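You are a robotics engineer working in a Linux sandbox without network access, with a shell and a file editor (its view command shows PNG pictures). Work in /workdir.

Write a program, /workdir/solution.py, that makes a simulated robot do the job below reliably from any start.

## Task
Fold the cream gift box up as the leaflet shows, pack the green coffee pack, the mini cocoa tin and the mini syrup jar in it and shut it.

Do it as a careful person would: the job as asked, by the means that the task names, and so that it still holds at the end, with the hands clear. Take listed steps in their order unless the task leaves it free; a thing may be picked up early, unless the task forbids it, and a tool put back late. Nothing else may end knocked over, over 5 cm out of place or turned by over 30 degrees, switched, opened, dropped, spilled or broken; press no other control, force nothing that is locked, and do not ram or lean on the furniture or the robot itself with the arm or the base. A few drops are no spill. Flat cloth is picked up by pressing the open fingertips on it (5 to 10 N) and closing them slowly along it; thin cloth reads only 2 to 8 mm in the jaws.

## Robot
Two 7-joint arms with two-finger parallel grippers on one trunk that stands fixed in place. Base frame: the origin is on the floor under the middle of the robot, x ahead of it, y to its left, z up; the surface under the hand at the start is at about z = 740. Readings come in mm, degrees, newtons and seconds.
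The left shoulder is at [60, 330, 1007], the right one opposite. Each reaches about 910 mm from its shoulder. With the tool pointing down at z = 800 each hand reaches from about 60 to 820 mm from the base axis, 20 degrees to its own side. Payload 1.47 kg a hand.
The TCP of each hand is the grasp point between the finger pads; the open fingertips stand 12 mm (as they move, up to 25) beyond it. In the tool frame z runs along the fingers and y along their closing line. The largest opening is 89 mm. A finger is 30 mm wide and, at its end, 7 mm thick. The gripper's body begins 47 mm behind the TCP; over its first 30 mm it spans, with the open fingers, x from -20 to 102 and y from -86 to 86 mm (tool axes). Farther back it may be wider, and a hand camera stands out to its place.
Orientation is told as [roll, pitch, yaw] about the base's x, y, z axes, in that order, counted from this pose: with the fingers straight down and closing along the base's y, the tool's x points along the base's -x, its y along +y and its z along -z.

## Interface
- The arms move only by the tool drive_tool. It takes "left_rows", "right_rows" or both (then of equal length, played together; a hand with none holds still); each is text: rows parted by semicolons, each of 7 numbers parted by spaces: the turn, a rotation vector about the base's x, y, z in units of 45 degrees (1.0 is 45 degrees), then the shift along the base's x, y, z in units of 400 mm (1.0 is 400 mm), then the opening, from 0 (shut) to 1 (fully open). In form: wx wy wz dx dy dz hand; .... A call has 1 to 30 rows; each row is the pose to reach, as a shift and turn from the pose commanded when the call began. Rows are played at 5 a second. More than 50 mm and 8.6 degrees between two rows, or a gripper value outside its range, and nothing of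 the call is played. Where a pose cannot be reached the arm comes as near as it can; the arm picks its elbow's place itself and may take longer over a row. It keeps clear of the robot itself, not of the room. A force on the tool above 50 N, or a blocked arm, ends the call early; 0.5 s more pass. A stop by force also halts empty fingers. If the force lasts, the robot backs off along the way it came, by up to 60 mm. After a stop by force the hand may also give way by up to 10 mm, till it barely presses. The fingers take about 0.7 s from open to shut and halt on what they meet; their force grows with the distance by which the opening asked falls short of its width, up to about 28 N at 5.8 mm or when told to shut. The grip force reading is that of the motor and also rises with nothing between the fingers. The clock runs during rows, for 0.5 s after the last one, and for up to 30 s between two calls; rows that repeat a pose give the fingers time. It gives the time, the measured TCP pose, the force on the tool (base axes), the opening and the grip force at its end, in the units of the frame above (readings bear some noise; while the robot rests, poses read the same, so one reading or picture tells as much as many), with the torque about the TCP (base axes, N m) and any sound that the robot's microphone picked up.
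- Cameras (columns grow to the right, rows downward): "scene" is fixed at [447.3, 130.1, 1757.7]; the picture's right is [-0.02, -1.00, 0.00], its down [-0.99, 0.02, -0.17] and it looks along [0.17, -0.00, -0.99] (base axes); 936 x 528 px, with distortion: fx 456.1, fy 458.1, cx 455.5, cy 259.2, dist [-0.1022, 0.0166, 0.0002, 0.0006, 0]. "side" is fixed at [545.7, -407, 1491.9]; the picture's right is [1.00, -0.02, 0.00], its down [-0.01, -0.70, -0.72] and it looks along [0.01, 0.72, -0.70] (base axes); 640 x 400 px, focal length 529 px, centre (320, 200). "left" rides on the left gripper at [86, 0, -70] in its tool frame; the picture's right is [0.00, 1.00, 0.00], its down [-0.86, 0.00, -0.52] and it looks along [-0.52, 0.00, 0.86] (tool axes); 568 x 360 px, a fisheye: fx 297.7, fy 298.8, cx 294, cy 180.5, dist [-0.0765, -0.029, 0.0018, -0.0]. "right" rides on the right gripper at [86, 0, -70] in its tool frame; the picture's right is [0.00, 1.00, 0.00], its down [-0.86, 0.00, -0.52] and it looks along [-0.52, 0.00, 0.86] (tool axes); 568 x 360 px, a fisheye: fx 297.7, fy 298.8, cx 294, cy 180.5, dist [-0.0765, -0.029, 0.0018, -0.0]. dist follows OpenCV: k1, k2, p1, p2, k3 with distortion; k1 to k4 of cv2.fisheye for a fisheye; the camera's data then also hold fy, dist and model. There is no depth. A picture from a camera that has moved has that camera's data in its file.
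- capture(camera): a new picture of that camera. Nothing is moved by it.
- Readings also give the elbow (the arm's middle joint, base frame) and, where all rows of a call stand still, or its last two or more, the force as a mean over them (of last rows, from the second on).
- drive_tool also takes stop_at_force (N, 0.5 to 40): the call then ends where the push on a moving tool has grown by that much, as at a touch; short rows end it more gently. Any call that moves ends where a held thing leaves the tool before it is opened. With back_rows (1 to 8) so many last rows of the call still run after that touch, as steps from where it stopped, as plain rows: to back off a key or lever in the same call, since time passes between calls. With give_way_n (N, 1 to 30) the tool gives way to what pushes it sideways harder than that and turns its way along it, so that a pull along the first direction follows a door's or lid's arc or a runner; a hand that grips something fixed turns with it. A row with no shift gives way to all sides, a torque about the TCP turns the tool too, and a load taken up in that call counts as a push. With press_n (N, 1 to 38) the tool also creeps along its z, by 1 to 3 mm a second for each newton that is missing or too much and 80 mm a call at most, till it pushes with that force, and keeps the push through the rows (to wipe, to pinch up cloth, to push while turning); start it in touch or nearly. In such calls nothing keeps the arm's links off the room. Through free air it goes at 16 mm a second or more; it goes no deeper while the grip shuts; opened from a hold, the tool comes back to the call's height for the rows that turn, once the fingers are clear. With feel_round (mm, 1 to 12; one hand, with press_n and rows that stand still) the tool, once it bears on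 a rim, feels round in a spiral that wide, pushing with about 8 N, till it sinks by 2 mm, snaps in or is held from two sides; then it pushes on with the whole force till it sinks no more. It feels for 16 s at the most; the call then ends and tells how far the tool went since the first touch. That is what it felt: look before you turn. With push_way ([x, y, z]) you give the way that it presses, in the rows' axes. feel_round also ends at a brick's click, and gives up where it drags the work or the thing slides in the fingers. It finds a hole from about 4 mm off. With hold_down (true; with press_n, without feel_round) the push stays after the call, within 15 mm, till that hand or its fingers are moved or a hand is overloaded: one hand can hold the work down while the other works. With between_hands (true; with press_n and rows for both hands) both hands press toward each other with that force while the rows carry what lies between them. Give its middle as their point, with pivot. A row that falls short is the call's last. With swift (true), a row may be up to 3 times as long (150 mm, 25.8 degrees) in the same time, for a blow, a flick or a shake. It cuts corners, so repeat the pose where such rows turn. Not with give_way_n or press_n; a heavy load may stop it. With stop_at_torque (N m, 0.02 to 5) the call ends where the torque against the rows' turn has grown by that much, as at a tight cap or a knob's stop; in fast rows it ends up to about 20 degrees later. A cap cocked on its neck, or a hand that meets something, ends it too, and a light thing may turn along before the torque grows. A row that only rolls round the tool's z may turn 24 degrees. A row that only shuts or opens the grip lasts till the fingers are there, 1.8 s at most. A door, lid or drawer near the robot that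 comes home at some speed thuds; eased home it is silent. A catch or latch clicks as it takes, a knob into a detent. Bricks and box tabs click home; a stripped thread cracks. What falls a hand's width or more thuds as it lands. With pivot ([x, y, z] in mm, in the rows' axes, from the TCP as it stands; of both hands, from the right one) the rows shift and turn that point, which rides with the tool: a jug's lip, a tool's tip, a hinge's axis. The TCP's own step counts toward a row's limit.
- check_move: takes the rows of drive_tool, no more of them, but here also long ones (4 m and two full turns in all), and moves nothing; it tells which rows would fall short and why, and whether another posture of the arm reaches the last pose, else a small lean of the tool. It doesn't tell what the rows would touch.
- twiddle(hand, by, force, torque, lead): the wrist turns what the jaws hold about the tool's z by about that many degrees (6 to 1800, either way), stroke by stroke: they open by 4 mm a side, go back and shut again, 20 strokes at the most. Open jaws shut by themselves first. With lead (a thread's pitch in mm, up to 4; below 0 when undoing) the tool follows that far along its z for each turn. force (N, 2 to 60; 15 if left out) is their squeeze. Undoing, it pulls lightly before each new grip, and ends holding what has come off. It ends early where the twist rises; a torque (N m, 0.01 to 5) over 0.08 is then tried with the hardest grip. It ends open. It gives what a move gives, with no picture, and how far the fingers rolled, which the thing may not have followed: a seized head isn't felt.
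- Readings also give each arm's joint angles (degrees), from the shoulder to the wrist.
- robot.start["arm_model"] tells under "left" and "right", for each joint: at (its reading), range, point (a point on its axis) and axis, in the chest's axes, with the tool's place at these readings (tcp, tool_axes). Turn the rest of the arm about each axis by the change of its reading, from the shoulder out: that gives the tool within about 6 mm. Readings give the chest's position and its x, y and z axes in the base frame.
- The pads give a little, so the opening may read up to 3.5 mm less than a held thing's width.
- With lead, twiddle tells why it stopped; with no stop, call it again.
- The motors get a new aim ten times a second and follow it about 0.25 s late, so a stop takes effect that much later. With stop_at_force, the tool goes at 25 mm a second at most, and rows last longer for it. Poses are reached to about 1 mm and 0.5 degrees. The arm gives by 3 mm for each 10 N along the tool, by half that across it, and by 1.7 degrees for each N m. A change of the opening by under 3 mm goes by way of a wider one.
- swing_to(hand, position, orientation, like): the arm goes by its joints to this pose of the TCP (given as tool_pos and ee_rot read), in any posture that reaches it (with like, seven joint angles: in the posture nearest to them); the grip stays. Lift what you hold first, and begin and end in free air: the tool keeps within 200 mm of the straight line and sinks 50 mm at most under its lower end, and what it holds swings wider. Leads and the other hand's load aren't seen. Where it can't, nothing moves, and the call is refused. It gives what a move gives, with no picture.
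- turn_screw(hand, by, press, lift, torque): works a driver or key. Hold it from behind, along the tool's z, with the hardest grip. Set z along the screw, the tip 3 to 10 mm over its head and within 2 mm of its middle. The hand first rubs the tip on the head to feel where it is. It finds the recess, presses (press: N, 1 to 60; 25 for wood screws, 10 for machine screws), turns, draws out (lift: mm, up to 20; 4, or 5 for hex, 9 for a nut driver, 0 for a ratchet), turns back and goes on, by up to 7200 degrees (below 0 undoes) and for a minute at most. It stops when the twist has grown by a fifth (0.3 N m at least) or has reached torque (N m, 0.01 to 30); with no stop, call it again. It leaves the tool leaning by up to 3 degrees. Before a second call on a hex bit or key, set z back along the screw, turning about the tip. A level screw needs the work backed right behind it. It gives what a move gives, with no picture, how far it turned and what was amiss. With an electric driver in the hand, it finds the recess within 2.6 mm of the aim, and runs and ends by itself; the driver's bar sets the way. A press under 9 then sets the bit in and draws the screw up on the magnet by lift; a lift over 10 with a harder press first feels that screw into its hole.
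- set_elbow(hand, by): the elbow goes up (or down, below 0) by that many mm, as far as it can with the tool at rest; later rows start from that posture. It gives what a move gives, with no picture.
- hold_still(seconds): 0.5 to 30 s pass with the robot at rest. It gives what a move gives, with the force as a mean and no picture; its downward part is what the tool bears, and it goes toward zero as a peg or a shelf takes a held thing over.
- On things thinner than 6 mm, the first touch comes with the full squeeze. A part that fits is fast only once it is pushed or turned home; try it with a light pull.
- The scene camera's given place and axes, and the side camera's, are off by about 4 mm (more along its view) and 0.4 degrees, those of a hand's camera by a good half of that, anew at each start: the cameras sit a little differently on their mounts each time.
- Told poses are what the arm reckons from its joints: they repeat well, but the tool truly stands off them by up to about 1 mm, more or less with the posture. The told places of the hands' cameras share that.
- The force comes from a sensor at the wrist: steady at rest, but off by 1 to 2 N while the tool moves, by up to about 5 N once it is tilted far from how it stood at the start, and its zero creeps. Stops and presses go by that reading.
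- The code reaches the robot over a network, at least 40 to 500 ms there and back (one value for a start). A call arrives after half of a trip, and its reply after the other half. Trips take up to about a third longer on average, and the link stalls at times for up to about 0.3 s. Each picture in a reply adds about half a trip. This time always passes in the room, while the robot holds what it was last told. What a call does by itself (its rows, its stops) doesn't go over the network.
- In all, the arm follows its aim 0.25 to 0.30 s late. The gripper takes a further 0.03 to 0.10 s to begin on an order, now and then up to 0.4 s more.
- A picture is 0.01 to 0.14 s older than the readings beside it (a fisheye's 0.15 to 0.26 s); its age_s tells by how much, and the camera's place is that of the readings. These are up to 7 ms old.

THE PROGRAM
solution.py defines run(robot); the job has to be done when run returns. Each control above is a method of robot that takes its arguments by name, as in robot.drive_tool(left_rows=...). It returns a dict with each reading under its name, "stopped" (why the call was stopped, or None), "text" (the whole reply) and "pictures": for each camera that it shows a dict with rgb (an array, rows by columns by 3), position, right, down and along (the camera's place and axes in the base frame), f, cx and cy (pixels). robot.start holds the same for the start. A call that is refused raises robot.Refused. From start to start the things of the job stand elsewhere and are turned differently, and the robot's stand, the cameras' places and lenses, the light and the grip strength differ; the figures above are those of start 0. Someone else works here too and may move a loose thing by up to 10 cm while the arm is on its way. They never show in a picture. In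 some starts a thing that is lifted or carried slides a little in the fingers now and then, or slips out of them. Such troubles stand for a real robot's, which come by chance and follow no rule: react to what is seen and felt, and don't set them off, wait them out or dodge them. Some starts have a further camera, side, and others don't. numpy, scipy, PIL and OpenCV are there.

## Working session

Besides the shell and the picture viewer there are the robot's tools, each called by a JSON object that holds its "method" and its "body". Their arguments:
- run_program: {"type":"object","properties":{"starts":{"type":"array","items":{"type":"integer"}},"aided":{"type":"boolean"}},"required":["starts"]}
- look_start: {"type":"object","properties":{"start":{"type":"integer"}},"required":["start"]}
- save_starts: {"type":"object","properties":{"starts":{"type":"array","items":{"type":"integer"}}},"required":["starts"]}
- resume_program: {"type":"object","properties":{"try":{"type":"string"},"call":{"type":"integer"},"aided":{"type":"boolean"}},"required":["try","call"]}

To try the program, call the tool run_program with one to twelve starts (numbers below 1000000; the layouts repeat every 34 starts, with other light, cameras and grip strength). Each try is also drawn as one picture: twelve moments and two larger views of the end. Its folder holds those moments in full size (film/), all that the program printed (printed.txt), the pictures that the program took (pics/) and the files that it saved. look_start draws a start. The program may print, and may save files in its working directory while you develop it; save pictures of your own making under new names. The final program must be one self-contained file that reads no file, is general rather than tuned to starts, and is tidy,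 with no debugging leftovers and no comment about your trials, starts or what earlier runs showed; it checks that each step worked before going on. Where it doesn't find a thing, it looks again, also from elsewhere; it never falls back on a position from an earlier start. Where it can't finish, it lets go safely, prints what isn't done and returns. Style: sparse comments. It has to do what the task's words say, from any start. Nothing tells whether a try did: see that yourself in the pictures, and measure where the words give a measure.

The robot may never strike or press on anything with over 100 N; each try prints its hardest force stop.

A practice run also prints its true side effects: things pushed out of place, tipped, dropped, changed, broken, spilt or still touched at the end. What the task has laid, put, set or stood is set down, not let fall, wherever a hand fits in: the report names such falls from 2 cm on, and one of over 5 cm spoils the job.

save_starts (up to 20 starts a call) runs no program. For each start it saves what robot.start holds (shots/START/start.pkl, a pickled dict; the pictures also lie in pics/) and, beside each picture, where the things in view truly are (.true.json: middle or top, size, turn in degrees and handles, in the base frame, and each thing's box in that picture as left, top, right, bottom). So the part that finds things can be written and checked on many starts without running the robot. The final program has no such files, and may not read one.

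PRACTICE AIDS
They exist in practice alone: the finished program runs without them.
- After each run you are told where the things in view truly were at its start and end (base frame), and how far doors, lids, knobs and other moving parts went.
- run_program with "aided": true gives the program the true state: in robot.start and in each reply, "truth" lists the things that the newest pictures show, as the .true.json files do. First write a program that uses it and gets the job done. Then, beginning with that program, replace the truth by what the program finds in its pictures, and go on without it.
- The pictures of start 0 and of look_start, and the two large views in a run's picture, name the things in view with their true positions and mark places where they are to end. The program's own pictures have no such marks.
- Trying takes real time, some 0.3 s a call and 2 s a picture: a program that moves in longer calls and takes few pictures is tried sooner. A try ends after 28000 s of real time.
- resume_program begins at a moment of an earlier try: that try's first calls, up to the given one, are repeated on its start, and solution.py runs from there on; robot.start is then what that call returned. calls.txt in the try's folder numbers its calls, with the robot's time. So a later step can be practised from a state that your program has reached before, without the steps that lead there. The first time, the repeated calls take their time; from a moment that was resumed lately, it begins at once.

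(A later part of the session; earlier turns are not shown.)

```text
truly, parts that move: cream gift box front wall turns from 90 (shut) to 0 (open) degrees: 0 at the start, 0 to 90.1 on the way, 27.4 at the end; cream gift box left front ear turns from 90 (shut) to 0 (open) degrees: -0 at the start, -0 to 0.4 on the way, 0.4 at the end; cream gift box right front ear turns from 90 (shut) to 0 (open) degrees: -0 at the start, -0 to -0 on the way, 0 at the end; cream gift box left outer wall turns from 90 (shut) to 0 (open) degrees: -0 at the start, -0 to 1.4 on the way, 0.2 at the end; cream gift box left wall top turns from 90 (shut) to 0 (open) degrees: -0 at the start, -0 to -0 on the way, -0 at the end; cream gift box right outer wall turns from 90 (shut) to 0 (open) degrees: -0 at the start, -0 to 2.5 on the way, 0.4 at the end; cream gift box left inner wall turns from 90 (shut) to 0 (open) degrees: -0 at the start, -0 to -0 on the way, -0 at the end; cream gift box back wall turns from 90 (shut) to 0 (open) degrees: -0 at the start, -0.1 to 139.7 on the way, 21 at the end
Trouble in the step "raise the back wall": the crease of the back is not bent enough
Trouble in the step "raise the back wall": the crease of the back is not bent enough
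While moving away: it found no way there; nothing moved
Trouble in the step "raise the back wall": the front wall is not in the fingers: they read 0.0 mm
Trouble in the step "raise the back wall": the front wall is not in the fingers: they read 0.0 mm
Not done: raise the back wall, turn in the left ears, turn in the right ears, lock the left wall, lock the right wall, pack the coffee pack, pack the cocoa tin, pack the syrup jar, bend the tuck flap, fold the right wing, fold the left wing, shut the lid

start 246: the program ran to its end; ended at 697 s after 382 calls; force stops 0; side effects: none; picture: runs/103_start246/film.png
truly, at the start (base frame, mm): cream gift box middle [552.0, 104.0, 741.0], turned -81.0 degrees; green coffee pack middle [606.0, 448.0, 756.0], turned 88.0 degrees; cream gift box inside top [556.0, 105.0, 743.0], turned -81.0 degrees; mini cocoa tin middle [523.0, 353.0, 758.0], turned -46.0 degrees; mini syrup jar middle [669.0, 302.0, 760.0], turned 159.0 degrees; cream gift box left inner wall middle [526.0, 278.0, 741.0], turned to 0.0 degrees (shut 90.0, open 0.0); cream gift box left wall top middle [530.0, 250.0, 741.0], turned to -0.0 degrees (shut 90.0, open 0.0); cream gift box left outer wall middle [534.0, 222.0, 741.0], turned to -0.0 degrees (shut 90.0, open 0.0); cream gift box left front ear middle [461.0, 204.0, 741.0], turned to -0.0 degrees (shut 90.0, open 0.0); cream gift box right front ear middle [494.0, -18.0, 741.0], turned to -0.0 degrees (shut 90.0, open 0.0); cream gift box left back ear middle [610.0, 226.0, 741.0], turned to 0.0 degrees (shut 90.0, open 0.0); cream gift box right outer wall middle [570.0, -14.0, 741.0], turned to -0.0 degrees (shut 90.0, open 0.0); cream gift box front wall middle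 [476.0, 93.0, 741.0], turned to 0.0 degrees (shut 90.0, open 0.0); cream gift box right wall top middle [574.0, -42.0, 741.0], turned to -0.0 degrees (shut 90.0, open 0.0); cream gift box right inner wall middle [578.0, -70.0, 741.0], turned to 0.0 degrees (shut 90.0, open 0.0); cream gift box left lid wing middle [689.0, 226.0, 741.0], turned to 0.0 degrees (shut 90.0, open 0.0)
truly, at the end (base frame, mm): cream gift box middle [462.0, 10.0, 741.0], turned -87.0 degrees; green coffee pack middle [468.0, -40.0, 759.0], turned -88.0 degrees; cream gift box inside top [466.0, 10.0, 743.0], turned -87.0 degrees; mini cocoa tin middle [485.0, 19.0, 761.0], turned -75.0 degrees; mini syrup jar middle [446.0, 51.0, 763.0], turned 129.0 degrees; cream gift box left wall top middle [456.0, 100.0, 792.0], turned to 91.2 degrees (shut 90.0, open 0.0); cream gift box left front ear middle [425.0, 98.0, 768.0], turned to 89.4 degrees (shut 90.0, open 0.0); cream gift box left outer wall middle [456.0, 103.0, 767.0], turned to 89.4 degrees (shut 90.0, open 0.0); cream gift box left lid wing middle [456.0, 92.0, 774.0], turned to 89.8 degrees (shut 90.0, open 0.0); cream gift box left inner wall middle [457.0, 96.0, 768.0], turned to 88.0 degrees (shut 90.0, open 0.0); cream gift box left back ear middle [485.0, 101.0, 765.0], turned to 89.4 degrees (shut 90.0, open 0.0); cream gift box lid middle [462.0, 10.0, 792.0], turned to 89.3 degrees (shut 90.0, open 0.0); cream gift box tuck flap middle [413.0, 7.0, 769.0], turned to 89.8 degrees (shut 90.0, open 0.0); cream gift box front wall middle [408.0, 6.0, 767.0], turned to 84.1 degrees (shut 90.0, open 0.0); cream gift box right wall top middle [467.0, -80.0, 792.0], turned to 92.6 degrees (shut 90.0, open 0.0); cream gift box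 right front ear middle [435.0, -82.0, 768.0], turned to 89.4 degrees (shut 90.0, open 0.0)
truly, parts that move: cream gift box left inner wall turns from 90 (shut) to 0 (open) degrees: 0 at the start, 0 to 107 on the way, 88 at the end; cream gift box left wall top turns from 90 (shut) to 0 (open) degrees: -0 at the start, -0 to 98.2 on the way, 91.2 at the end; cream gift box left outer wall turns from 90 (shut) to 0 (open) degrees: -0 at the start, -0 to 90.5 on the way, 89.4 at the end; cream gift box left front ear turns from 90 (shut) to 0 (open) degrees: -0 at the start, -0 to 157.4 on the way, 89.4 at the end; cream gift box right front ear turns from 90 (shut) to 0 (open) degrees: -0 at the start, -0 to 155.5 on the way, 89.4 at the end; cream gift box left back ear turns from 90 (shut) to 0 (open) degrees: 0 at the start, -5.2 to 151.3 on the way, 89.4 at the end; cream gift box right outer wall turns from 90 (shut) to 0 (open) degrees: -0 at the start, -0 to 90.5 on the way, 89.4 at the end; cream gift box front wall turns from 90 (shut) to 0 (open) degrees: 0 at the start, 0 to 91.7 on the way, 84.1 at the end
The box is folded, packed and shut.
```

```bash
cd /workdir && ls runs | tail -15 && cat runs/103_start245/printed.txt | head -80 && cat runs/103_start245/calls.txt | cut -c1-200 | head -150
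```

```text
100_start224
101_start224
102_start224
103_start234
103_start235
103_start236
103_start237
103_start238
103_start240
103_start241
103_start242
103_start243
103_start244
103_start245
103_start246
Trouble in the step "raise the back wall": the crease of the back is not bent enough
Trouble in the step "raise the back wall": the crease of the back is not bent enough
While moving away: it found no way there; nothing moved
Trouble in the step "raise the back wall": the front wall is not in the fingers: they read 0.0 mm
Trouble in the step "raise the back wall": the front wall is not in the fingers: they read 0.0 mm
Not done: raise the back wall, turn in the left ears, turn in the right ears, lock the left wall, lock the right wall, pack the coffee pack, pack the cocoa tin, pack the syrup jar, bend the tuck flap, fold the right wing, fold the left wing, shut the lid
1 2.0 s drive_tool
2 8.0 s swing_to
3 9.8 s drive_tool
4 10.3 s capture
5 13.7 s drive_tool
6 20.2 s swing_to
7 21.4 s drive_tool
8 21.9 s capture
9 28.2 s drive_tool
10 28.7 s capture
11 32.5 s drive_tool
12 35.4 s swing_to
13 37.2 s drive_tool
14 38.8 s drive_tool
15 41.9 s swing_to
16 44.1 s drive_tool
17 44.6 s capture
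18 45.4 s capture
19 47.7 s drive_tool
20 49.0 s drive_tool
21 50.2 s drive_tool
22 51.4 s drive_tool
23 53.1 s drive_tool
24 54.7 s drive_tool
25 56.3 s drive_tool
26 57.9 s drive_tool
27 59.3 s drive_tool
28 60.5 s drive_tool
29 61.0 s capture
30 61.8 s capture
31 65.1 s drive_tool
32 66.3 s drive_tool
33 67.6 s drive_tool
34 68.9 s drive_tool
35 70.2 s drive_tool
36 72.4 s drive_tool
37 74.1 s drive_tool
38 75.3 s drive_tool
39 76.6 s drive_tool
40 79.2 s drive_tool
41 86.2 s drive_tool
42 88.3 s drive_tool
43 90.9 s drive_tool
44 92.3 s drive_tool
45 94.4 s drive_tool
46 99.0 s swing_to
47 100.6 s drive_tool
48 102.2 s drive_tool
49 105.0 s swing_to
50 107.2 s drive_tool
51 107.8 s capture
52 108.5 s capture
53 109.7 s capture
54 110.5 s capture
55 111.5 s capture
56 112.2 s capture
57 113.5 s capture
58 114.2 s capture
59 115.3 s capture
60 117.6 s drive_tool
61 119.8 s swing_to
62 121.6 s drive_tool
63 122.1 s capture
64 122.9 s capture
65 127.6 s drive_tool
66 129.8 s drive_tool
67 131.2 s drive_tool
68 135.7 s drive_tool
69 139.5 s drive_tool
70 140.0 s capture
71 140.7 s capture
72 141.5 s capture
73 144.9 s drive_tool
74 146.7 s drive_tool
75 147.9 s drive_tool
76 149.1 s drive_tool
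77 150.4 s drive_tool
78 151.6 s drive_tool
79 153.3 s drive_tool
80 155.0 s drive_tool
81 156.4 s drive_tool
82 157.7 s drive_tool
83 158.9 s drive_tool
84 162.8 s drive_tool
85 164.9 s drive_tool
86 168.1 s drive_tool
87 169.9 s drive_tool
88 174.3 s drive_tool
89 176.1 s drive_tool
90 177.9 s drive_tool
91 180.0 s drive_tool
92 182.3 s drive_tool
93 185.4 s drive_tool
94 189.6 s drive_tool
95 192.2 s drive_tool
96 192.8 s capture
97 193.6 s capture
98 196.7 s drive_tool
99 198.4 s drive_tool
100 202.4 s drive_tool
101 205.7 s drive_tool
102 206.1 s capture
103 206.8 s capture
104 208.0 s capture
105 208.8 s capture
106 209.9 s capture
107 212.3 s drive_tool
108 214.8 s swing_to
109 217.8 s drive_tool
110 218.3 s capture
111 219.0 s capture
112 224.3 s drive_tool
113 226.4 s drive_tool
114 228.0 s drive_tool
115 230.4 s drive_tool
116 231.8 s drive_tool
117 233.0 s drive_tool
118 237.0 s drive_tool
119 237.5 s capture
120 238.2 s capture
121 239.0 s capture
122 242.6 s drive_tool
123 244.5 s drive_tool
124 245.7 s drive_tool
125 246.9 s drive_tool
126 248.2 s drive_tool
127 249.4 s drive_tool
128 251.1 s drive_tool
129 252.8 s drive_tool
130 254.2 s drive_tool
131 255.4 s drive_tool
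132 256.7 s drive_tool
133 260.5 s drive_tool
134 262.5 s drive_tool
135 265.4 s drive_tool
136 267.2 s drive_tool
137 270.9 s drive_tool
138 272.7 s drive_tool
139 274.6 s drive_tool
140 276.6 s drive_tool
141 278.8 s drive_tool
142 281.9 s drive_tool
143 286.1 s drive_tool
144 288.8 s drive_tool
145 289.3 s capture
146 290.0 s capture
147 292.4 s drive_tool
148 294.2 s drive_tool
149 298.2 s drive_tool
150 300.6 s drive_tool
```

```bash
cd /workdir && ls runs/103_start245 runs/103_start245/pics runs/103_start245/film | head -150; wc -l dev/*.py
```

```text
runs/103_start245:
calls.txt
film
film.png
pics
printed.txt
solution.py

runs/103_start245/film:
00_0s.png
01_42s.png
02_61s.png
03_99s.png
04_115s.png
05_140s.png
06_190s.png
07_208s.png
08_265s.png
09_313s.png
10_331s.png
11_354s.png

runs/103_start245/pics:
000_left.json
000_left.png
000_right.json
000_right.png
000_scene.json
000_scene.png
000_side.json
000_side.png
005_scene.json
005_scene.png
010_left.json
010_left.png
013_left.json
013_left.png
022_scene.json
022_scene.png
023_left.json
023_left.png
036_scene.json
036_scene.png
037_left.json
037_left.png
065_scene.json
065_scene.png
066_left.json
066_left.png
067_scene.json
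067_scene.png
068_left.json
068_left.png
069_scene.json
069_scene.png
070_left.json
070_left.png
071_scene.json
071_scene.png
072_left.json
072_left.png
073_scene.json
073_scene.png
078_scene.json
078_scene.png
079_left.json
079_left.png
087_left.json
087_left.png
088_scene.json
088_scene.png
089_left.json
089_left.png
118_scene.json
118_scene.png
119_left.json
119_left.png
125_scene.json
125_scene.png
126_left.json
126_left.png
127_scene.json
127_scene.png
128_left.json
128_left.png
129_scene.json
129_scene.png
133_scene.json
133_scene.png
134_left.json
134_left.png
143_left.json
143_left.png
144_scene.json
144_scene.png
145_left.json
145_left.png
172_scene.json
172_scene.png
173_left.json
173_left.png
179_scene.json
179_scene.png
180_left.json
180_left.png
181_scene.json
181_scene.png
182_left.json
182_left.png
183_scene.json
183_scene.png
187_scene.json
187_scene.png
188_left.json
188_left.png
195_scene.json
195_scene.png
196_left.json
196_left.png
197_scene.json
197_scene.png
198_left.json
198_left.png
199_scene.json
199_scene.png
201_scene.json
201_scene.png
202_left.json
202_left.png
  122 dev/closing.py
  491 dev/core.py
  252 dev/eyes.py
  271 dev/folding.py
   56 dev/main.py
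  290 dev/opening.py
  159 dev/packing.py
   96 dev/shim.py
  200 dev/site.py
 1937 total
```

View /workdir/runs/103_start245/film.png

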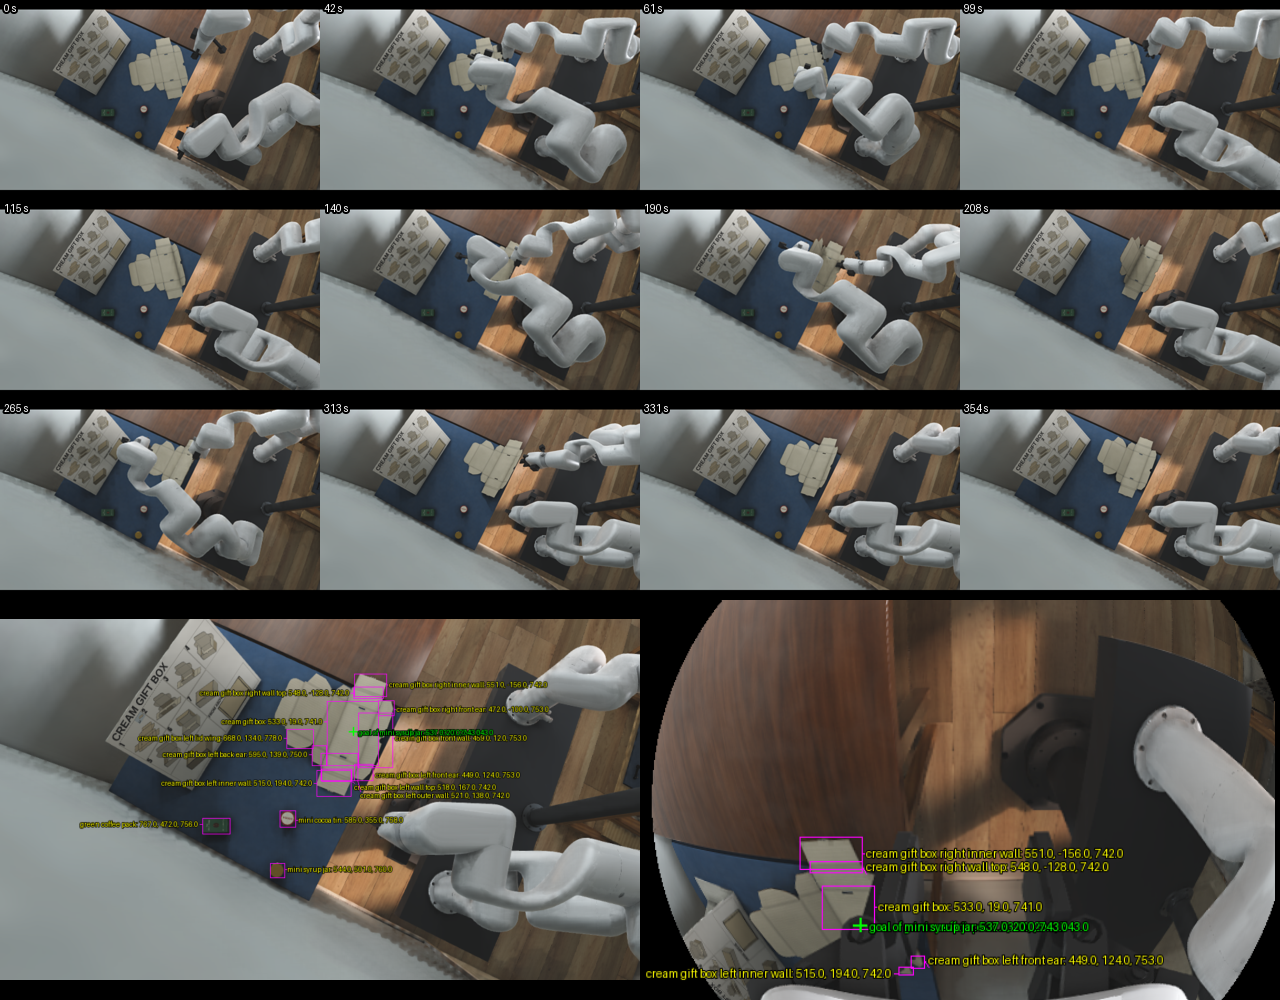

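```bash
cd /workdir && cat dev/site.py
```

```text
FLAT = card_shape({})
LOCKED = {'front ear': 90, 'back ear': 90, 'wall': 90, 'rim': 88, 'inner wall': 92}
SPRUNG = {'wall': 51, 'rim': 37, 'inner wall': 65}


class Site:
    """What is known of the table and the things on it."""

    def __init__(self, rig):
        self.rig, self.items = rig, goods()
        self.mounts = {camera: np.zeros(6) for camera in ('scene', 'left')}
        self.box, self.home, self.faces, self.edges = None, None, FLAT, None
        self.angles, self.loose, self.locked = {}, set(), set()

    def look(self, camera):
        return View(self.rig.robot.capture(camera=camera)['pictures'][camera], self.mounts[camera])

    def look_from(self, point, sides, height=250):
        """A picture by the left hand of a point on the table, from the first of these sides that suits the arm."""
        above = np.array([min(point[0], 700), point[1], TABLE + height])
        paths = [[WORLD.at(above + .3 * height * side, tool(-Z, side), SPAN)] for side in sides]
        plan = self.rig.enter('left', *paths)
        return self.look('left'), plan.number

    def read_room(self, view):
        chart = Chart(view)
        self.edges = chart.edges()
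        self.rig.wall = self.edges[2] - 2
        if self.box:
            self.rig.leaflet = chart.leaflet(*self.edges)

    def search(self, view, yaws):
        chart = Chart(view)
        front, right, left = self.edges
        near = self.box.o[:2] if self.box else np.array([front + 170, right + 240])
        return fit([view], self.faces, chart.search(self.faces, near, yaws, chart.within(front - 30, right - 30, left, 450)))

    def survey(self):
        """Finds the table, the leaflet and the blank, and learns the cameras' errors from the blank's outline."""
        rig = self.rig
        self.read_room(View(rig.reply['pictures']['scene'], self.mounts['scene']))
        rig.wall -= 10
        rig.park('right')
        for attempt in range(4):
            for mount in self.mounts.values():
                mount[:] = 0
            scene = self.look('scene')
            self.box, share = self.search(scene, range(0, 360, 5))
            self.read_room(scene)
            rig.wall -= 10
            if share < .4:
                rig.park('left')
                continue
            self.spot_items(scene)
            sides, views = [-X, -Y, X, Y], []
            for _ in range(2):
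                view, k = self.look_from(self.box.out([50, 0, 0]), sides)
                views.append(view)
                sides = [sides[k - 2], sides[k - 1], sides[k - 3]] if len(sides) == 4 else sides
            box, share = fit(views, FLAT, self.box, 24)
            box, share = fit(views + [scene], FLAT, box, 24, calibrate=True)
            shares = [fit([view], FLAT, box, 3)[1] for view in views + [scene]]
            note(rig, 'survey %s %s %s' % (np.array(shares) * 100, self.mounts['scene'], self.mounts['left']))
            if min(shares) > .3:
                self.box = box
                self.shape({})
                self.read_room(scene)
                for view in [scene] + views:
                    self.spot_items(view)
                return
        raise Trouble('the flat box was not found')

    def spot_items(self, view):
        for item in self.items:
            if not item.packed:
                self.spot(item, view)

    def spot(self, item, view):
        """Looks for an item on the table in one picture, and notes its place if it is there."""
        high, low = Chart(view, item.size[2] - 4), Chart(view)
        near = high.spot(item, high.within(*self.edges, 520) & ~high.shadow(self.faces, self.box))
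        if near is None:
            return False
        yaws = [0] if item.round else range(0, 180, 10)
        frame = low.search(item.faces, near, yaws, np.linalg.norm(low.POINTS - near, axis=2) < 25)
        frame, share = fit([view], item.faces, frame, 6)
        note(self.rig, 'spot %s %s %.0f %.2f' % (item.name, frame.o[:2], frame.yaw, share))
        # A faint outline will do where a picture from elsewhere has shown the item in the same place.
        agreed = any(np.linalg.norm(place - frame.o) < 6 < np.linalg.norm(eye - view.told.o) for eye, place in item.sightings)
        item.sightings.append((view.told.o, frame.o))
        if share < (.1 if agreed else .4):
            return False
        item.frame = frame
        return True

    def spot_inside(self, item, view):
        """Looks for an item that was dropped in a picture from above the box."""
        chart = Chart(view)
        mouth = [(np.array([(x, y, 54) for x, y in mirrored([(-50, 84), (50, 84)])], float), True)]
        card = chart.cover(mouth, self.box)
        for other in self.items:
            if other.packed:
                card &= ~chart.shadow(other.faces, other.frame, 1)
        image = chart.tint(item, card) if item.dropped and card.sum() > 500 else None
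        if image is None:
            return False
        floor = self.from_box(np.dstack([chart.POINTS, np.zeros(card.shape)])) < -15
        item.frame = chart.search(item.faces, self.box.o[:2], [0] if item.round else range(0, 180, 5), floor, image)
        note(self.rig, 'in box %s %s %.0f' % (item.name, self.box.into(item.frame.o), item.frame.yaw))
        return True

    def find(self, item):
        """Finds an item, looking from several places if need be."""
        if self.spot(item, self.look('scene')):
            return
        front, _, left = self.edges
        places = [self.box.out([80, y, 0]) for y in (30, 130)] * item.dropped + [item.frame.o] * bool(item.frame)
        for place in places + [np.array([front + x, left - 170]) for x in (100, 250, 380)]:
            view, _ = self.look_from(place, [-X, -Y, X])
            if self.spot(item, view) or self.spot_inside(item, view) or self.spot(item, self.look('scene')):
                return
        raise Trouble('the %s was not found' % item.name)

    def shape(self, angles):
        self.angles.update(angles)
        self.faces = card_shape(self.angles, self.loose)
        self.place(self.box)

    def gauge(self, name, usual):
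        """Measures the angle of a crease. Where it is hidden, it is taken to be the usual one."""
        views, angles = [self.look('scene'), self.look('left')], np.arange(0, usual + 21, 3)
        shapes = [card_shape({**self.angles, name: angle}, [name]) for angle in angles]
        scores = np.array([met(views, [(face, not firm) for face, firm in faces], self.box) for faces in shapes])
        best = np.where(np.abs(angles - usual) > 15, (scores - 8) / 1.3, scores).argmax()
        peak = np.maximum(scores - .7 * scores[best], 0) * (np.abs(angles - angles[best]) < 7)
        self.shape({name: peak @ angles / peak.sum() if scores[best] > 1.4 * np.median(scores) + 8 else usual})
        note(self.rig, 'gauge %s %.0f (%d/%d)' % (name, self.angles[name], scores[best], np.median(scores)))
        return self.angles[name]

    def confirm(self, name, usual, least):
        if self.gauge(name, usual) < least:
            raise Trouble('the crease of the %s is not bent enough' % name)

    def outline(self):
        """Points round the panels of the box, in its own frame, with the front wall upright."""
        return np.concatenate([ring(face, 30)[0] for face, _ in card_shape({**self.angles, 'front': 90})[::2]])

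    def place(self, box):
        corners = np.concatenate([face for face, _ in self.faces])
        parts = corners[corners[:, 2] < 75], corners[corners[:, 2] > 75]
        self.box, self.rig.solids = box, [(box, part.min(0), part.max(0)) for part in parts if len(part)]

    def locate(self, free=()):
        """Finds the box again, and tells by how much (mm) it has moved. Free hands may be moved for a better view."""
        for attempt in range(3):
            scene = self.look('scene')
            views = [scene, self.look('left')]
            box, share = fit(views, self.faces, self.box, 8)
            other, other_share = fit(views, self.faces, self.search(scene, self.box.yaw + np.arange(-60, 61, 5))[0], 8)
            if other_share > share + .08:
                box, share = other, other_share
            note(self.rig, 'locate %s %.1f share %.2f/%.2f' % (box.o[:2], box.yaw, share, other_share))
            if share > .3 or not free:
                break
            if 'right' in free:
                self.rig.park('right')
            if 'left' in free:
                self.look_from(self.box.o, [rot(Z, 120 * attempt + a) @ Y for a in (45, 90, 0)], 300)
        if share < .15:
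            if free:
                raise Trouble('the box was lost from sight')
            return 0.
        moved = np.linalg.norm(box.o - self.box.o) + 2 * abs(wrap(box.yaw - self.box.yaw))
        self.place(box)
        return moved

    def from_box(self, points):
        """How far points are outside the walls of the box, seen from above."""
        return (np.abs(self.box.into(points)[..., :2]) - [HALF_DEPTH + 4, HALF_WIDTH + 2]).max(-1)

    def hand_room(self, poses):
        """How far the hand, with the space between its fingers, stays from the edges of the box at these poses."""
        points, least = self.box.out(np.concatenate([ring(face, 6)[0] for face, _ in self.faces])), np.inf
        for p, R, gap in poses:
            x, y, z = ((points - p) @ R).T
            back = tip(gap)[2] - z
            wide = gap / 2 + np.interp(back, [10, 11, 40, 55, 70], [7, 13, 13, 22, 52])
            deep = np.where(back < 58, np.abs(x) - 15, np.abs(x - 40) - 70)
            least = min(least, np.maximum.reduce([np.abs(y) - wide, deep, -back]).min())
        return least

    def clearance(self, points, ignored=None):
        """How far points at the table's height are from the wall, the robot, the leaflet and the items."""
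        gaps = [self.rig.wall - points[..., 1], points[..., 0] - 190]
        gaps += [self.rig.from_leaflet(points)] if self.rig.leaflet else []
        gaps += [np.linalg.norm((points - item.frame.o)[..., :2], axis=-1) - item.radius
                 for item in self.items if item.frame and not item.packed and item is not ignored]
        return np.min(gaps, 0)
```

```bash
cd /workdir && cat dev/opening.py dev/main.py
```

```text
def lowest(R, gap):
    """How far the lowest fingertip corner lies below the tip's middle."""
    return -min((R @ [x, y, 0])[2] for x in (-15, 15) for y in (-gap / 2 - 6, gap / 2 + 6))


def leaning(side, camera, lean, toward=0.):
    """The hand leaning out to one side of the box, and toward its front."""
    return rot(Y, -toward) @ rot(X, -side * lean) @ tool(-Z, camera)


def pin_path(box, x, y, R):
    pin = box.at([x, y, CARD + 4 + lowest(R, 0)], R, 0)
    return [backed(pin, 60), pin]


class Lift:
    """Gets the fingers' narrow sides under the edge of the front wall, which lies flat, and raises it.

    One finger drags the edge up by friction; the other stays low and then takes it over."""
    GAP = 26

    def __init__(self, box, y, camera, lean):
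        self.edge, self.camera, self.lean, self.level = box.sub([-HALF_DEPTH - HEIGHT, y, 0]), camera, lean, 0.

    def pose(self, finger, x, z=0., lean=0., yaw=0., roll=0.):
        R = rot(Y, -lean) @ rot(Z, yaw) @ rot(X, roll) @ tool(-Z, self.camera * X)
        y = finger * (self.GAP / 2 + 3)
        corner = tip(self.GAP, 15 * self.camera, -y * self.camera)
        floor = lowest(R, self.GAP) + (R @ (corner - tip(self.GAP)))[2]
        return self.edge.at([x, y, self.level + max(z, floor)], R, self.GAP, corner)

    def low(self, x, z=0.):
        return self.pose(1, x, z, yaw=-4, roll=-.7)

    def swap(self, x):
        return [self.pose(1, x + .5 * k / 3, yaw=-4, roll=7.5 * k / 3) for k in (1, 2, 3)] + [
            self.pose(1, x + .5, roll=7.5), self.pose(-1, x + .5, yaw=6, roll=7.5)]

    def arc(self, x):
        path = []
        for a in (7, 10, 14, 19, 25, 32, 40, 50, 60, 70, 80):
            lean = np.interp(a, [4, 25, 60, 90], [0, self.lean, self.lean, 10])
            under, fade = np.interp(a, [10, 30, 60], [3, 5, 12]), max(0, 1 - a / 40)
            path.append(self.pose(-1, x * (.4 + .6 * fade) + HEIGHT * (1 - cos(a)) + under * sin(lean),
                                  HEIGHT * sin(a) - under * cos(lean), lean, 6 * fade, 7.5 * fade))
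        over = [self.pose(-1, HEIGHT + 2 - 38 * cos(a), 38 * sin(a), 10) for a in (95, 110, 123, 110, 90, 70, 50)]
        return path + over + [self.pose(-1, 5, 42, 12), self.pose(-1, 0, 75, 5)]

    def path(self):
        return [self.low(20, 45), self.low(-7)] + self.arc(5)[1::2]

    def sound(self, rig, h):
        """Takes the table's level from the top of the card, since the edge may overhang the table."""
        rig.go(h, self.low(20, 45), self.low(20, CARD + 3), step=25)
        start = rig.cmd[h][0][2]
        touch = rig.feel(h, -Z, 1.5, 7, .8)
        if touch is None:
            raise Trouble('the front wall was not felt')
        self.level = 3 - start + rig.cmd[h][0][2] + touch / 3 + .4
        note(rig, 'level %.1f' % self.level, h)

    def run(self, rig, h, push):
        rig.go(h, self.low(20, 8), self.low(-7, 8), self.low(-7, 3), self.low(-7), step=12)
        rest = rig.force(h)
        for x in np.arange(-1, 20, 1.5):
            rig.go(h, self.low(x), step=2.5)
            f = self.edge.R.T @ (rig.force(h) - rest)
            if -f[0] - .4 * max(f[2], 0) > push:
                note(rig, 'edge at %.1f' % x, h)
                rig.go(h, *self.swap(x), turn=3)
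                rig.go(h, *self.arc(x + .5), step=9, turn=5)
                return True
        rig.go(h, self.low(x, 45))
        return False


def plan_lift(site):
    """Which hand lifts the front wall and how, and how the other pins the base meanwhile."""
    rig, box, best = site.rig, site.box, None
    hands = sorted(HANDS, key=lambda h: -SIDE[h] * (-box.R[1, 0] - .3))
    for h, lean, camera in itertools.product(hands, (25, 14), (-1, 1)):
        away = box.R.T @ (SIDE[OTHER[h]] * Y - .4 * X)
        y = -36 if away[1] > 0 else 36
        lift = Lift(box, y, camera, lean)
        if site.clearance(lift.edge.out([[-20, -12, 0], [-20, 12, 0]])).min() < 22:
            lift = Lift(box, -y, camera, lean)
        plan = rig.choose(h, [lift.path()])
        if plan.least < (best[0] if best else 0):
            continue
        ways = sorted((-90, -60, -30, 0, 30, 60, 90), key=lambda a: -(rot(Z, a) @ X) @ away)
        pins = [pin_path(box, 10, 10 * sin(a), rot(Z, a) @ rot(Y, 35) @ tool(-Z, side)) for a in ways[:4] for side in (X, -Y, Y)]
        pin = rig.choose(OTHER[h], pins, plan)
        least = min(plan.least, pin.least) - (lean < 25) * 8
        if not best or least > best[0]:
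            best = least, h, lift, plan, pin.path
        if least > 18:
            break
    return best if best and best[0] > 4 else None


def draw_nearer(site):
    """Pushes a blank whose front wall faces away, and is out of reach, toward the robot by that wall's edge."""
    rig, box, outline = site.rig, site.box, site.outline()

    def free(shift):
        return site.clearance(box.out(outline + shift)).min() > 10 and box.out(shift + 55 * X)[0] > site.edges[0] + 60

    shifts = [shift for a in (0, -16, 16) for shift in itertools.takewhile(free, np.outer(range(30, 161, 10), rot(Z, a) @ X))]
    if not shifts:
        raise Trouble('neither hand can get at the front wall')
    shift = min(shifts, key=lambda shift: box.out(shift)[0] + abs(shift[1]))

    def path(camera, lean):
        R = rot(Y, lean) @ tool(-Z, camera * X)
        start = box.at([-HALF_DEPTH - HEIGHT - 29, -155 * shift[1] / shift[0], lowest(R, 46) + 4], R, 46)
        return [shifted(start, box.R @ by) for by in (46 * Z, 0 * Z, shift + 14 * X, shift + 130 * Z)]

    options = [(h, rig.choose(h, [path(camera, lean) for lean in (10, 20) for camera in (1, -1)])) for h in HANDS]
    h, plan = max(options, key=lambda option: option[1].score)
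    rig.go(h, rig.follow(h, plan).path[1], step=25)
    touch = rig.feel(h, -Z, 1.5, 9, .8)
    if touch is None:
        raise Trouble('the table was not felt')
    rig.move(h, Z * (touch / 3 + .3))
    rig.move(h, box.R @ (shift + 14 * X), step=10)
    rig.move(h, box.R @ [-10, 0, 60])
    site.place(box.sub(shift))
    rig.park(h)


def raise_front(site):
    rig = site.rig
    site.loose.add('front')
    site.shape({})
    for attempt in range(6):
        choice = plan_lift(site)
        if not choice:
            draw_nearer(site)
            site.locate(HANDS)
            continue
        _, h, lift, plan, pin = choice
        other = OTHER[h]
        rig.follow(h, plan)
        rig.enter(other, pin, beside=plan)
        done, box = False, site.box
        if site.locate() < 15:
            rig.go(other, pin[-1], step=25)
            rig.press(other, 39)
            if site.locate() < 15:
                lift.edge = site.box.sub(box.into(lift.edge.o))
                lift.sound(rig, h)
                done = lift.run(rig, h, 7) or lift.run(rig, h, 5)
                note(rig, 'lifted', h)
            rig.go(other, pin[-1], shifted(pin[-1], 10 * Z), step=6)
            rig.go(other, pin[0])
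        rig.park(other, h)
        site.locate(HANDS)
        if done:
            return site.confirm('front', 54, 30)
    raise Trouble('the front wall could not be raised')


SLOPES = 60, 75, 90


def home_of(site):
    """Where the box is folded: square to the robot, in easy reach of both hands and with room round it."""
    front, right, _ = site.edges
    spots = [Frame.flat(front + x, right + y, 0) for x in range(55, 280, 10) for y in (105, 120, 135)]
    reach = np.r_[site.outline(), [[u, 235, 0] for u in (-75, -20, 35, 95)], [[170, v, 0] for v in (-90, 0, 90, 150)]]
    return max(spots, key=lambda spot: 4 * min(site.clearance(spot.out(reach)).min(), 25)
               - .5 * abs(spot.o[1] - 60) - abs(spot.o[0] - 470))


def route(site, goal, turn):
    """Frames along which the blank slides clear of other things to a goal, and the least clearance on the way."""
    start, cell, turns = site.box, 14., max(1, round(abs(turn) / 5))
    front, right, _ = site.edges
    outline = site.outline()
    outlines = [outline @ rot(Z, goal.yaw - turn * k / turns).T for k in range(turns + 1)]
    scale = np.array([cell, cell, 2.5 * abs(turn) / turns])

    @functools.cache
    def room(node):
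        middle = goal.o + [cell * node[0], cell * node[1], 0]
        return min(site.clearance(middle + outlines[node[2]]).min(), middle[0] - front - 20, middle[1] - right - 20)

    first = (*np.round((start.o - goal.o)[:2] / cell).astype(int), turns)
    heap, came = [(0, 0, first, None)], {}
    while (0, 0, 0) not in came:
        _, cost, node, before = heapq.heappop(heap)
        if node in came:
            continue
        came[node] = before
        for step in itertools.product((-1, 0, 1), (-1, 0, 1), (0, -1)):
            to = tuple(a + b for a, b in zip(node, step))
            if to not in came and to[2] >= 0:
                total = cost + np.linalg.norm(scale * step) + .15 * np.clip(25 - room(to), 0, 40) ** 2
                heapq.heappush(heap, (total + 1.3 * np.linalg.norm(scale * to), total, to, node))
    nodes = [(0, 0, 0)]
    while came[nodes[-1]]:
        nodes.append(came[nodes[-1]])
    smooth = ndimage.uniform_filter1d(np.array(nodes[::-1], float), 3, axis=0)[2:-1:2]
    frames = [Frame.flat(*goal.o[:2] + cell * node[:2], goal.yaw - turn * node[2] / turns) for node in smooth]
    return frames + [goal], min(map(room, nodes[:max(len(nodes) - 3, 1)]))


def front_grip(box, y, camera, gap=0., lean=0.):
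    """Fingers astride the front wall where it stands upright."""
    R = leaning(camera, camera * Y, lean)
    return box.at([-HALF_DEPTH, y, CARD / 2 + 13 + lowest(R, 0)], R, gap)


def front_catch(box, y, camera, rest, slope):
    """Fingers at a slope close on the front wall. They follow its edge, which would jam on a pad."""
    R = rot(Y, slope - 90) @ tool(-Z, camera * Y)

    def astride(wall, play):
        across = 38 * np.tan(np.radians(slope - wall))
        gap = abs(across) + CARD + play
        u, v, w = [-HALF_DEPTH - HEIGHT * cos(wall), y, CARD / 2 + HEIGHT * sin(wall)] + rot(Y, slope - 90) @ [across / 2, 0, -38]
        return box.at([u, v, max(w, 6 + lowest(R, gap) - 4 * cos(slope))], R, gap)

    return [backed(astride(rest, 18), 65), astride(rest, 18), *[astride(wall, 6) for wall in np.linspace(rest, slope, 4)]]


def leaned(box, grip, angle):
    """The hand that holds the front wall, with that wall at an angle."""
    return turned(grip, box.out([-HALF_DEPTH, 0, CARD / 2]), box.R @ Y, angle - 90)


def tipped(box, grip, angle):
    """The hand that holds the front wall, with the base raised about its back edge."""
    return shifted(grip, box.R @ [1 - cos(angle), 0, sin(angle)] * 2 * HALF_DEPTH)


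def plan_carry(site, home):
    """A hand, its grip and the frames through which it takes the blank: all the way home if it can."""
    rig, box = site.rig, site.box
    turn = wrap(home.yaw - box.yaw)
    routes = [route(site, home, t) for t in [turn] + [turn - 360 * np.sign(turn)] * int(abs(turn) > 140)]
    routes.sort(key=lambda found: -min(found[1], 15))
    options = []
    for part in (1, .6, .3):
        for (frames, room), (h, y, camera) in itertools.product(routes, (
                ('right', -60, -1), ('right', 60, 1), ('left', 60, 1), ('left', -60, -1), ('right', -60, 1), ('left', 60, -1))):
            frames = frames[:max(1, round(part * len(frames)))]
            path = [front_grip(frame, y, camera) for frame in [box] + frames]
            last = (h, y, camera) == ('right', -60, -1) and frames[-1] is home
            if last:
                grip = path[-1]
                path += [*[tipped(home, grip, a) for a in (45, 90, 45)], grip, leaned(home, grip, 45), grip]
            elif len(routes[0][0]) < 3:
                continue
            plan = rig.choose(h, [front_catch(box, y, camera, site.angles['front'], slope) + path for slope in SLOPES], enough=15)
            options.append((min(plan.least, 15) + min(room, 10) + 10 * part + 3 * last, h, y, camera, frames, plan, last))
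            if plan.least > 15 and room > 5:
                return options[-1][1:]
    return max(options, key=lambda option: option[0])[1:]


def bring_home(site):
    """Takes the box by its front wall to where it is folded. The right hand ends holding that wall upright."""
    rig = site.rig
    for attempt in range(8):
        site.locate(HANDS)
        site.confirm('front', 54, 30)
        site.spot_items(site.look('scene'))
        h, y, camera, frames, plan, last = plan_carry(site, home_of(site))
        rig.follow(h, plan)
        if site.locate() > 8:
            continue
        catch = front_catch(site.box, y, camera, site.angles['front'], SLOPES[plan.number])
        rig.go(h, catch[1], step=25, touch=15)
        rig.go(h, *catch[2:], step=8, turn=5)
        rig.take(h, 'front wall', 1.2, 5)
        rig.go(h, *[front_grip(frame, y, camera) for frame in [site.box] + frames], step=15, turn=5)
        rig.bear(h, 2)
        site.place(frames[-1])
        site.shape({'front': 90})
        if last:
            site.look_from(site.box.out([60, 150, 0]), [X, rot(Z, 45) @ X, Y, -Y], 200)
            if site.locate() < 20:
                return
        rig.held.pop(h)
        rig.go(h, *front_catch(site.box, y, camera, 54, 90)[::-1], step=8)
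        rig.park(h)
    raise Trouble('the box could not be brought to a place for folding')


def steps_for(site):
    return [('find the box', site.survey),
            ('raise the front wall', lambda: raise_front(site)),
            ('raise the back wall', lambda: raise_back(site)),
            ('turn in the left ears', lambda: fold_side(site, 1)),
            ('turn in the right ears', lambda: fold_side(site, -1)),
            ('lock the left wall', lambda: lock_left(site)),
            ('lock the right wall', lambda: lock_right(site)),
            *[('pack the ' + item.name, lambda item=item: pack(site, item)) for item in site.items],
            ('bend the tuck flap', lambda: bend_tuck(site)),
            ('fold the right wing', lambda: fold_wing(site, -1)),
            ('fold the left wing', lambda: fold_wing(site, 1)),
            ('shut the lid', lambda: shut_lid(site))]


def stand_back(site):
    """Sets down any load, lets go and takes both hands away."""
    rig = site.rig
    for h in HANDS:
        try:
            if h in rig.held and rig.gap(h) > 20:
                rig.feel(h, -Z, 2, 90, 3)
            if h in rig.held:
                rig.release(h, min(rig.gap(h) + 18, SPAN), 70)
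            elif rig.cmd[h][0][2] < TABLE + 150:
                rig.go(h, backed(rig.cmd[h], 70), step=15)
        except (Trouble, rig.robot.Refused) as trouble:
            print('While letting go:', trouble)
    try:
        rig.park(*HANDS)
    except (Trouble, rig.robot.Refused) as trouble:
        print('While moving away:', trouble)


def work(site):
    steps = steps_for(site)
    for number, (name, step) in enumerate(steps):
        for attempt in range(4):
            try:
                note(site.rig, '== ' + name)
                step()
                break
            except Exception as trouble:
                print('Trouble in the step "%s": %s' % (name, trouble))
                stand_back(site)
        else:
            print('Not done:', ', '.join(name for name, _ in steps[number:]))
            return
    stand_back(site)
    print('The box is folded, packed and shut.')


def run(robot):
    work(Site(Rig(robot)))
```

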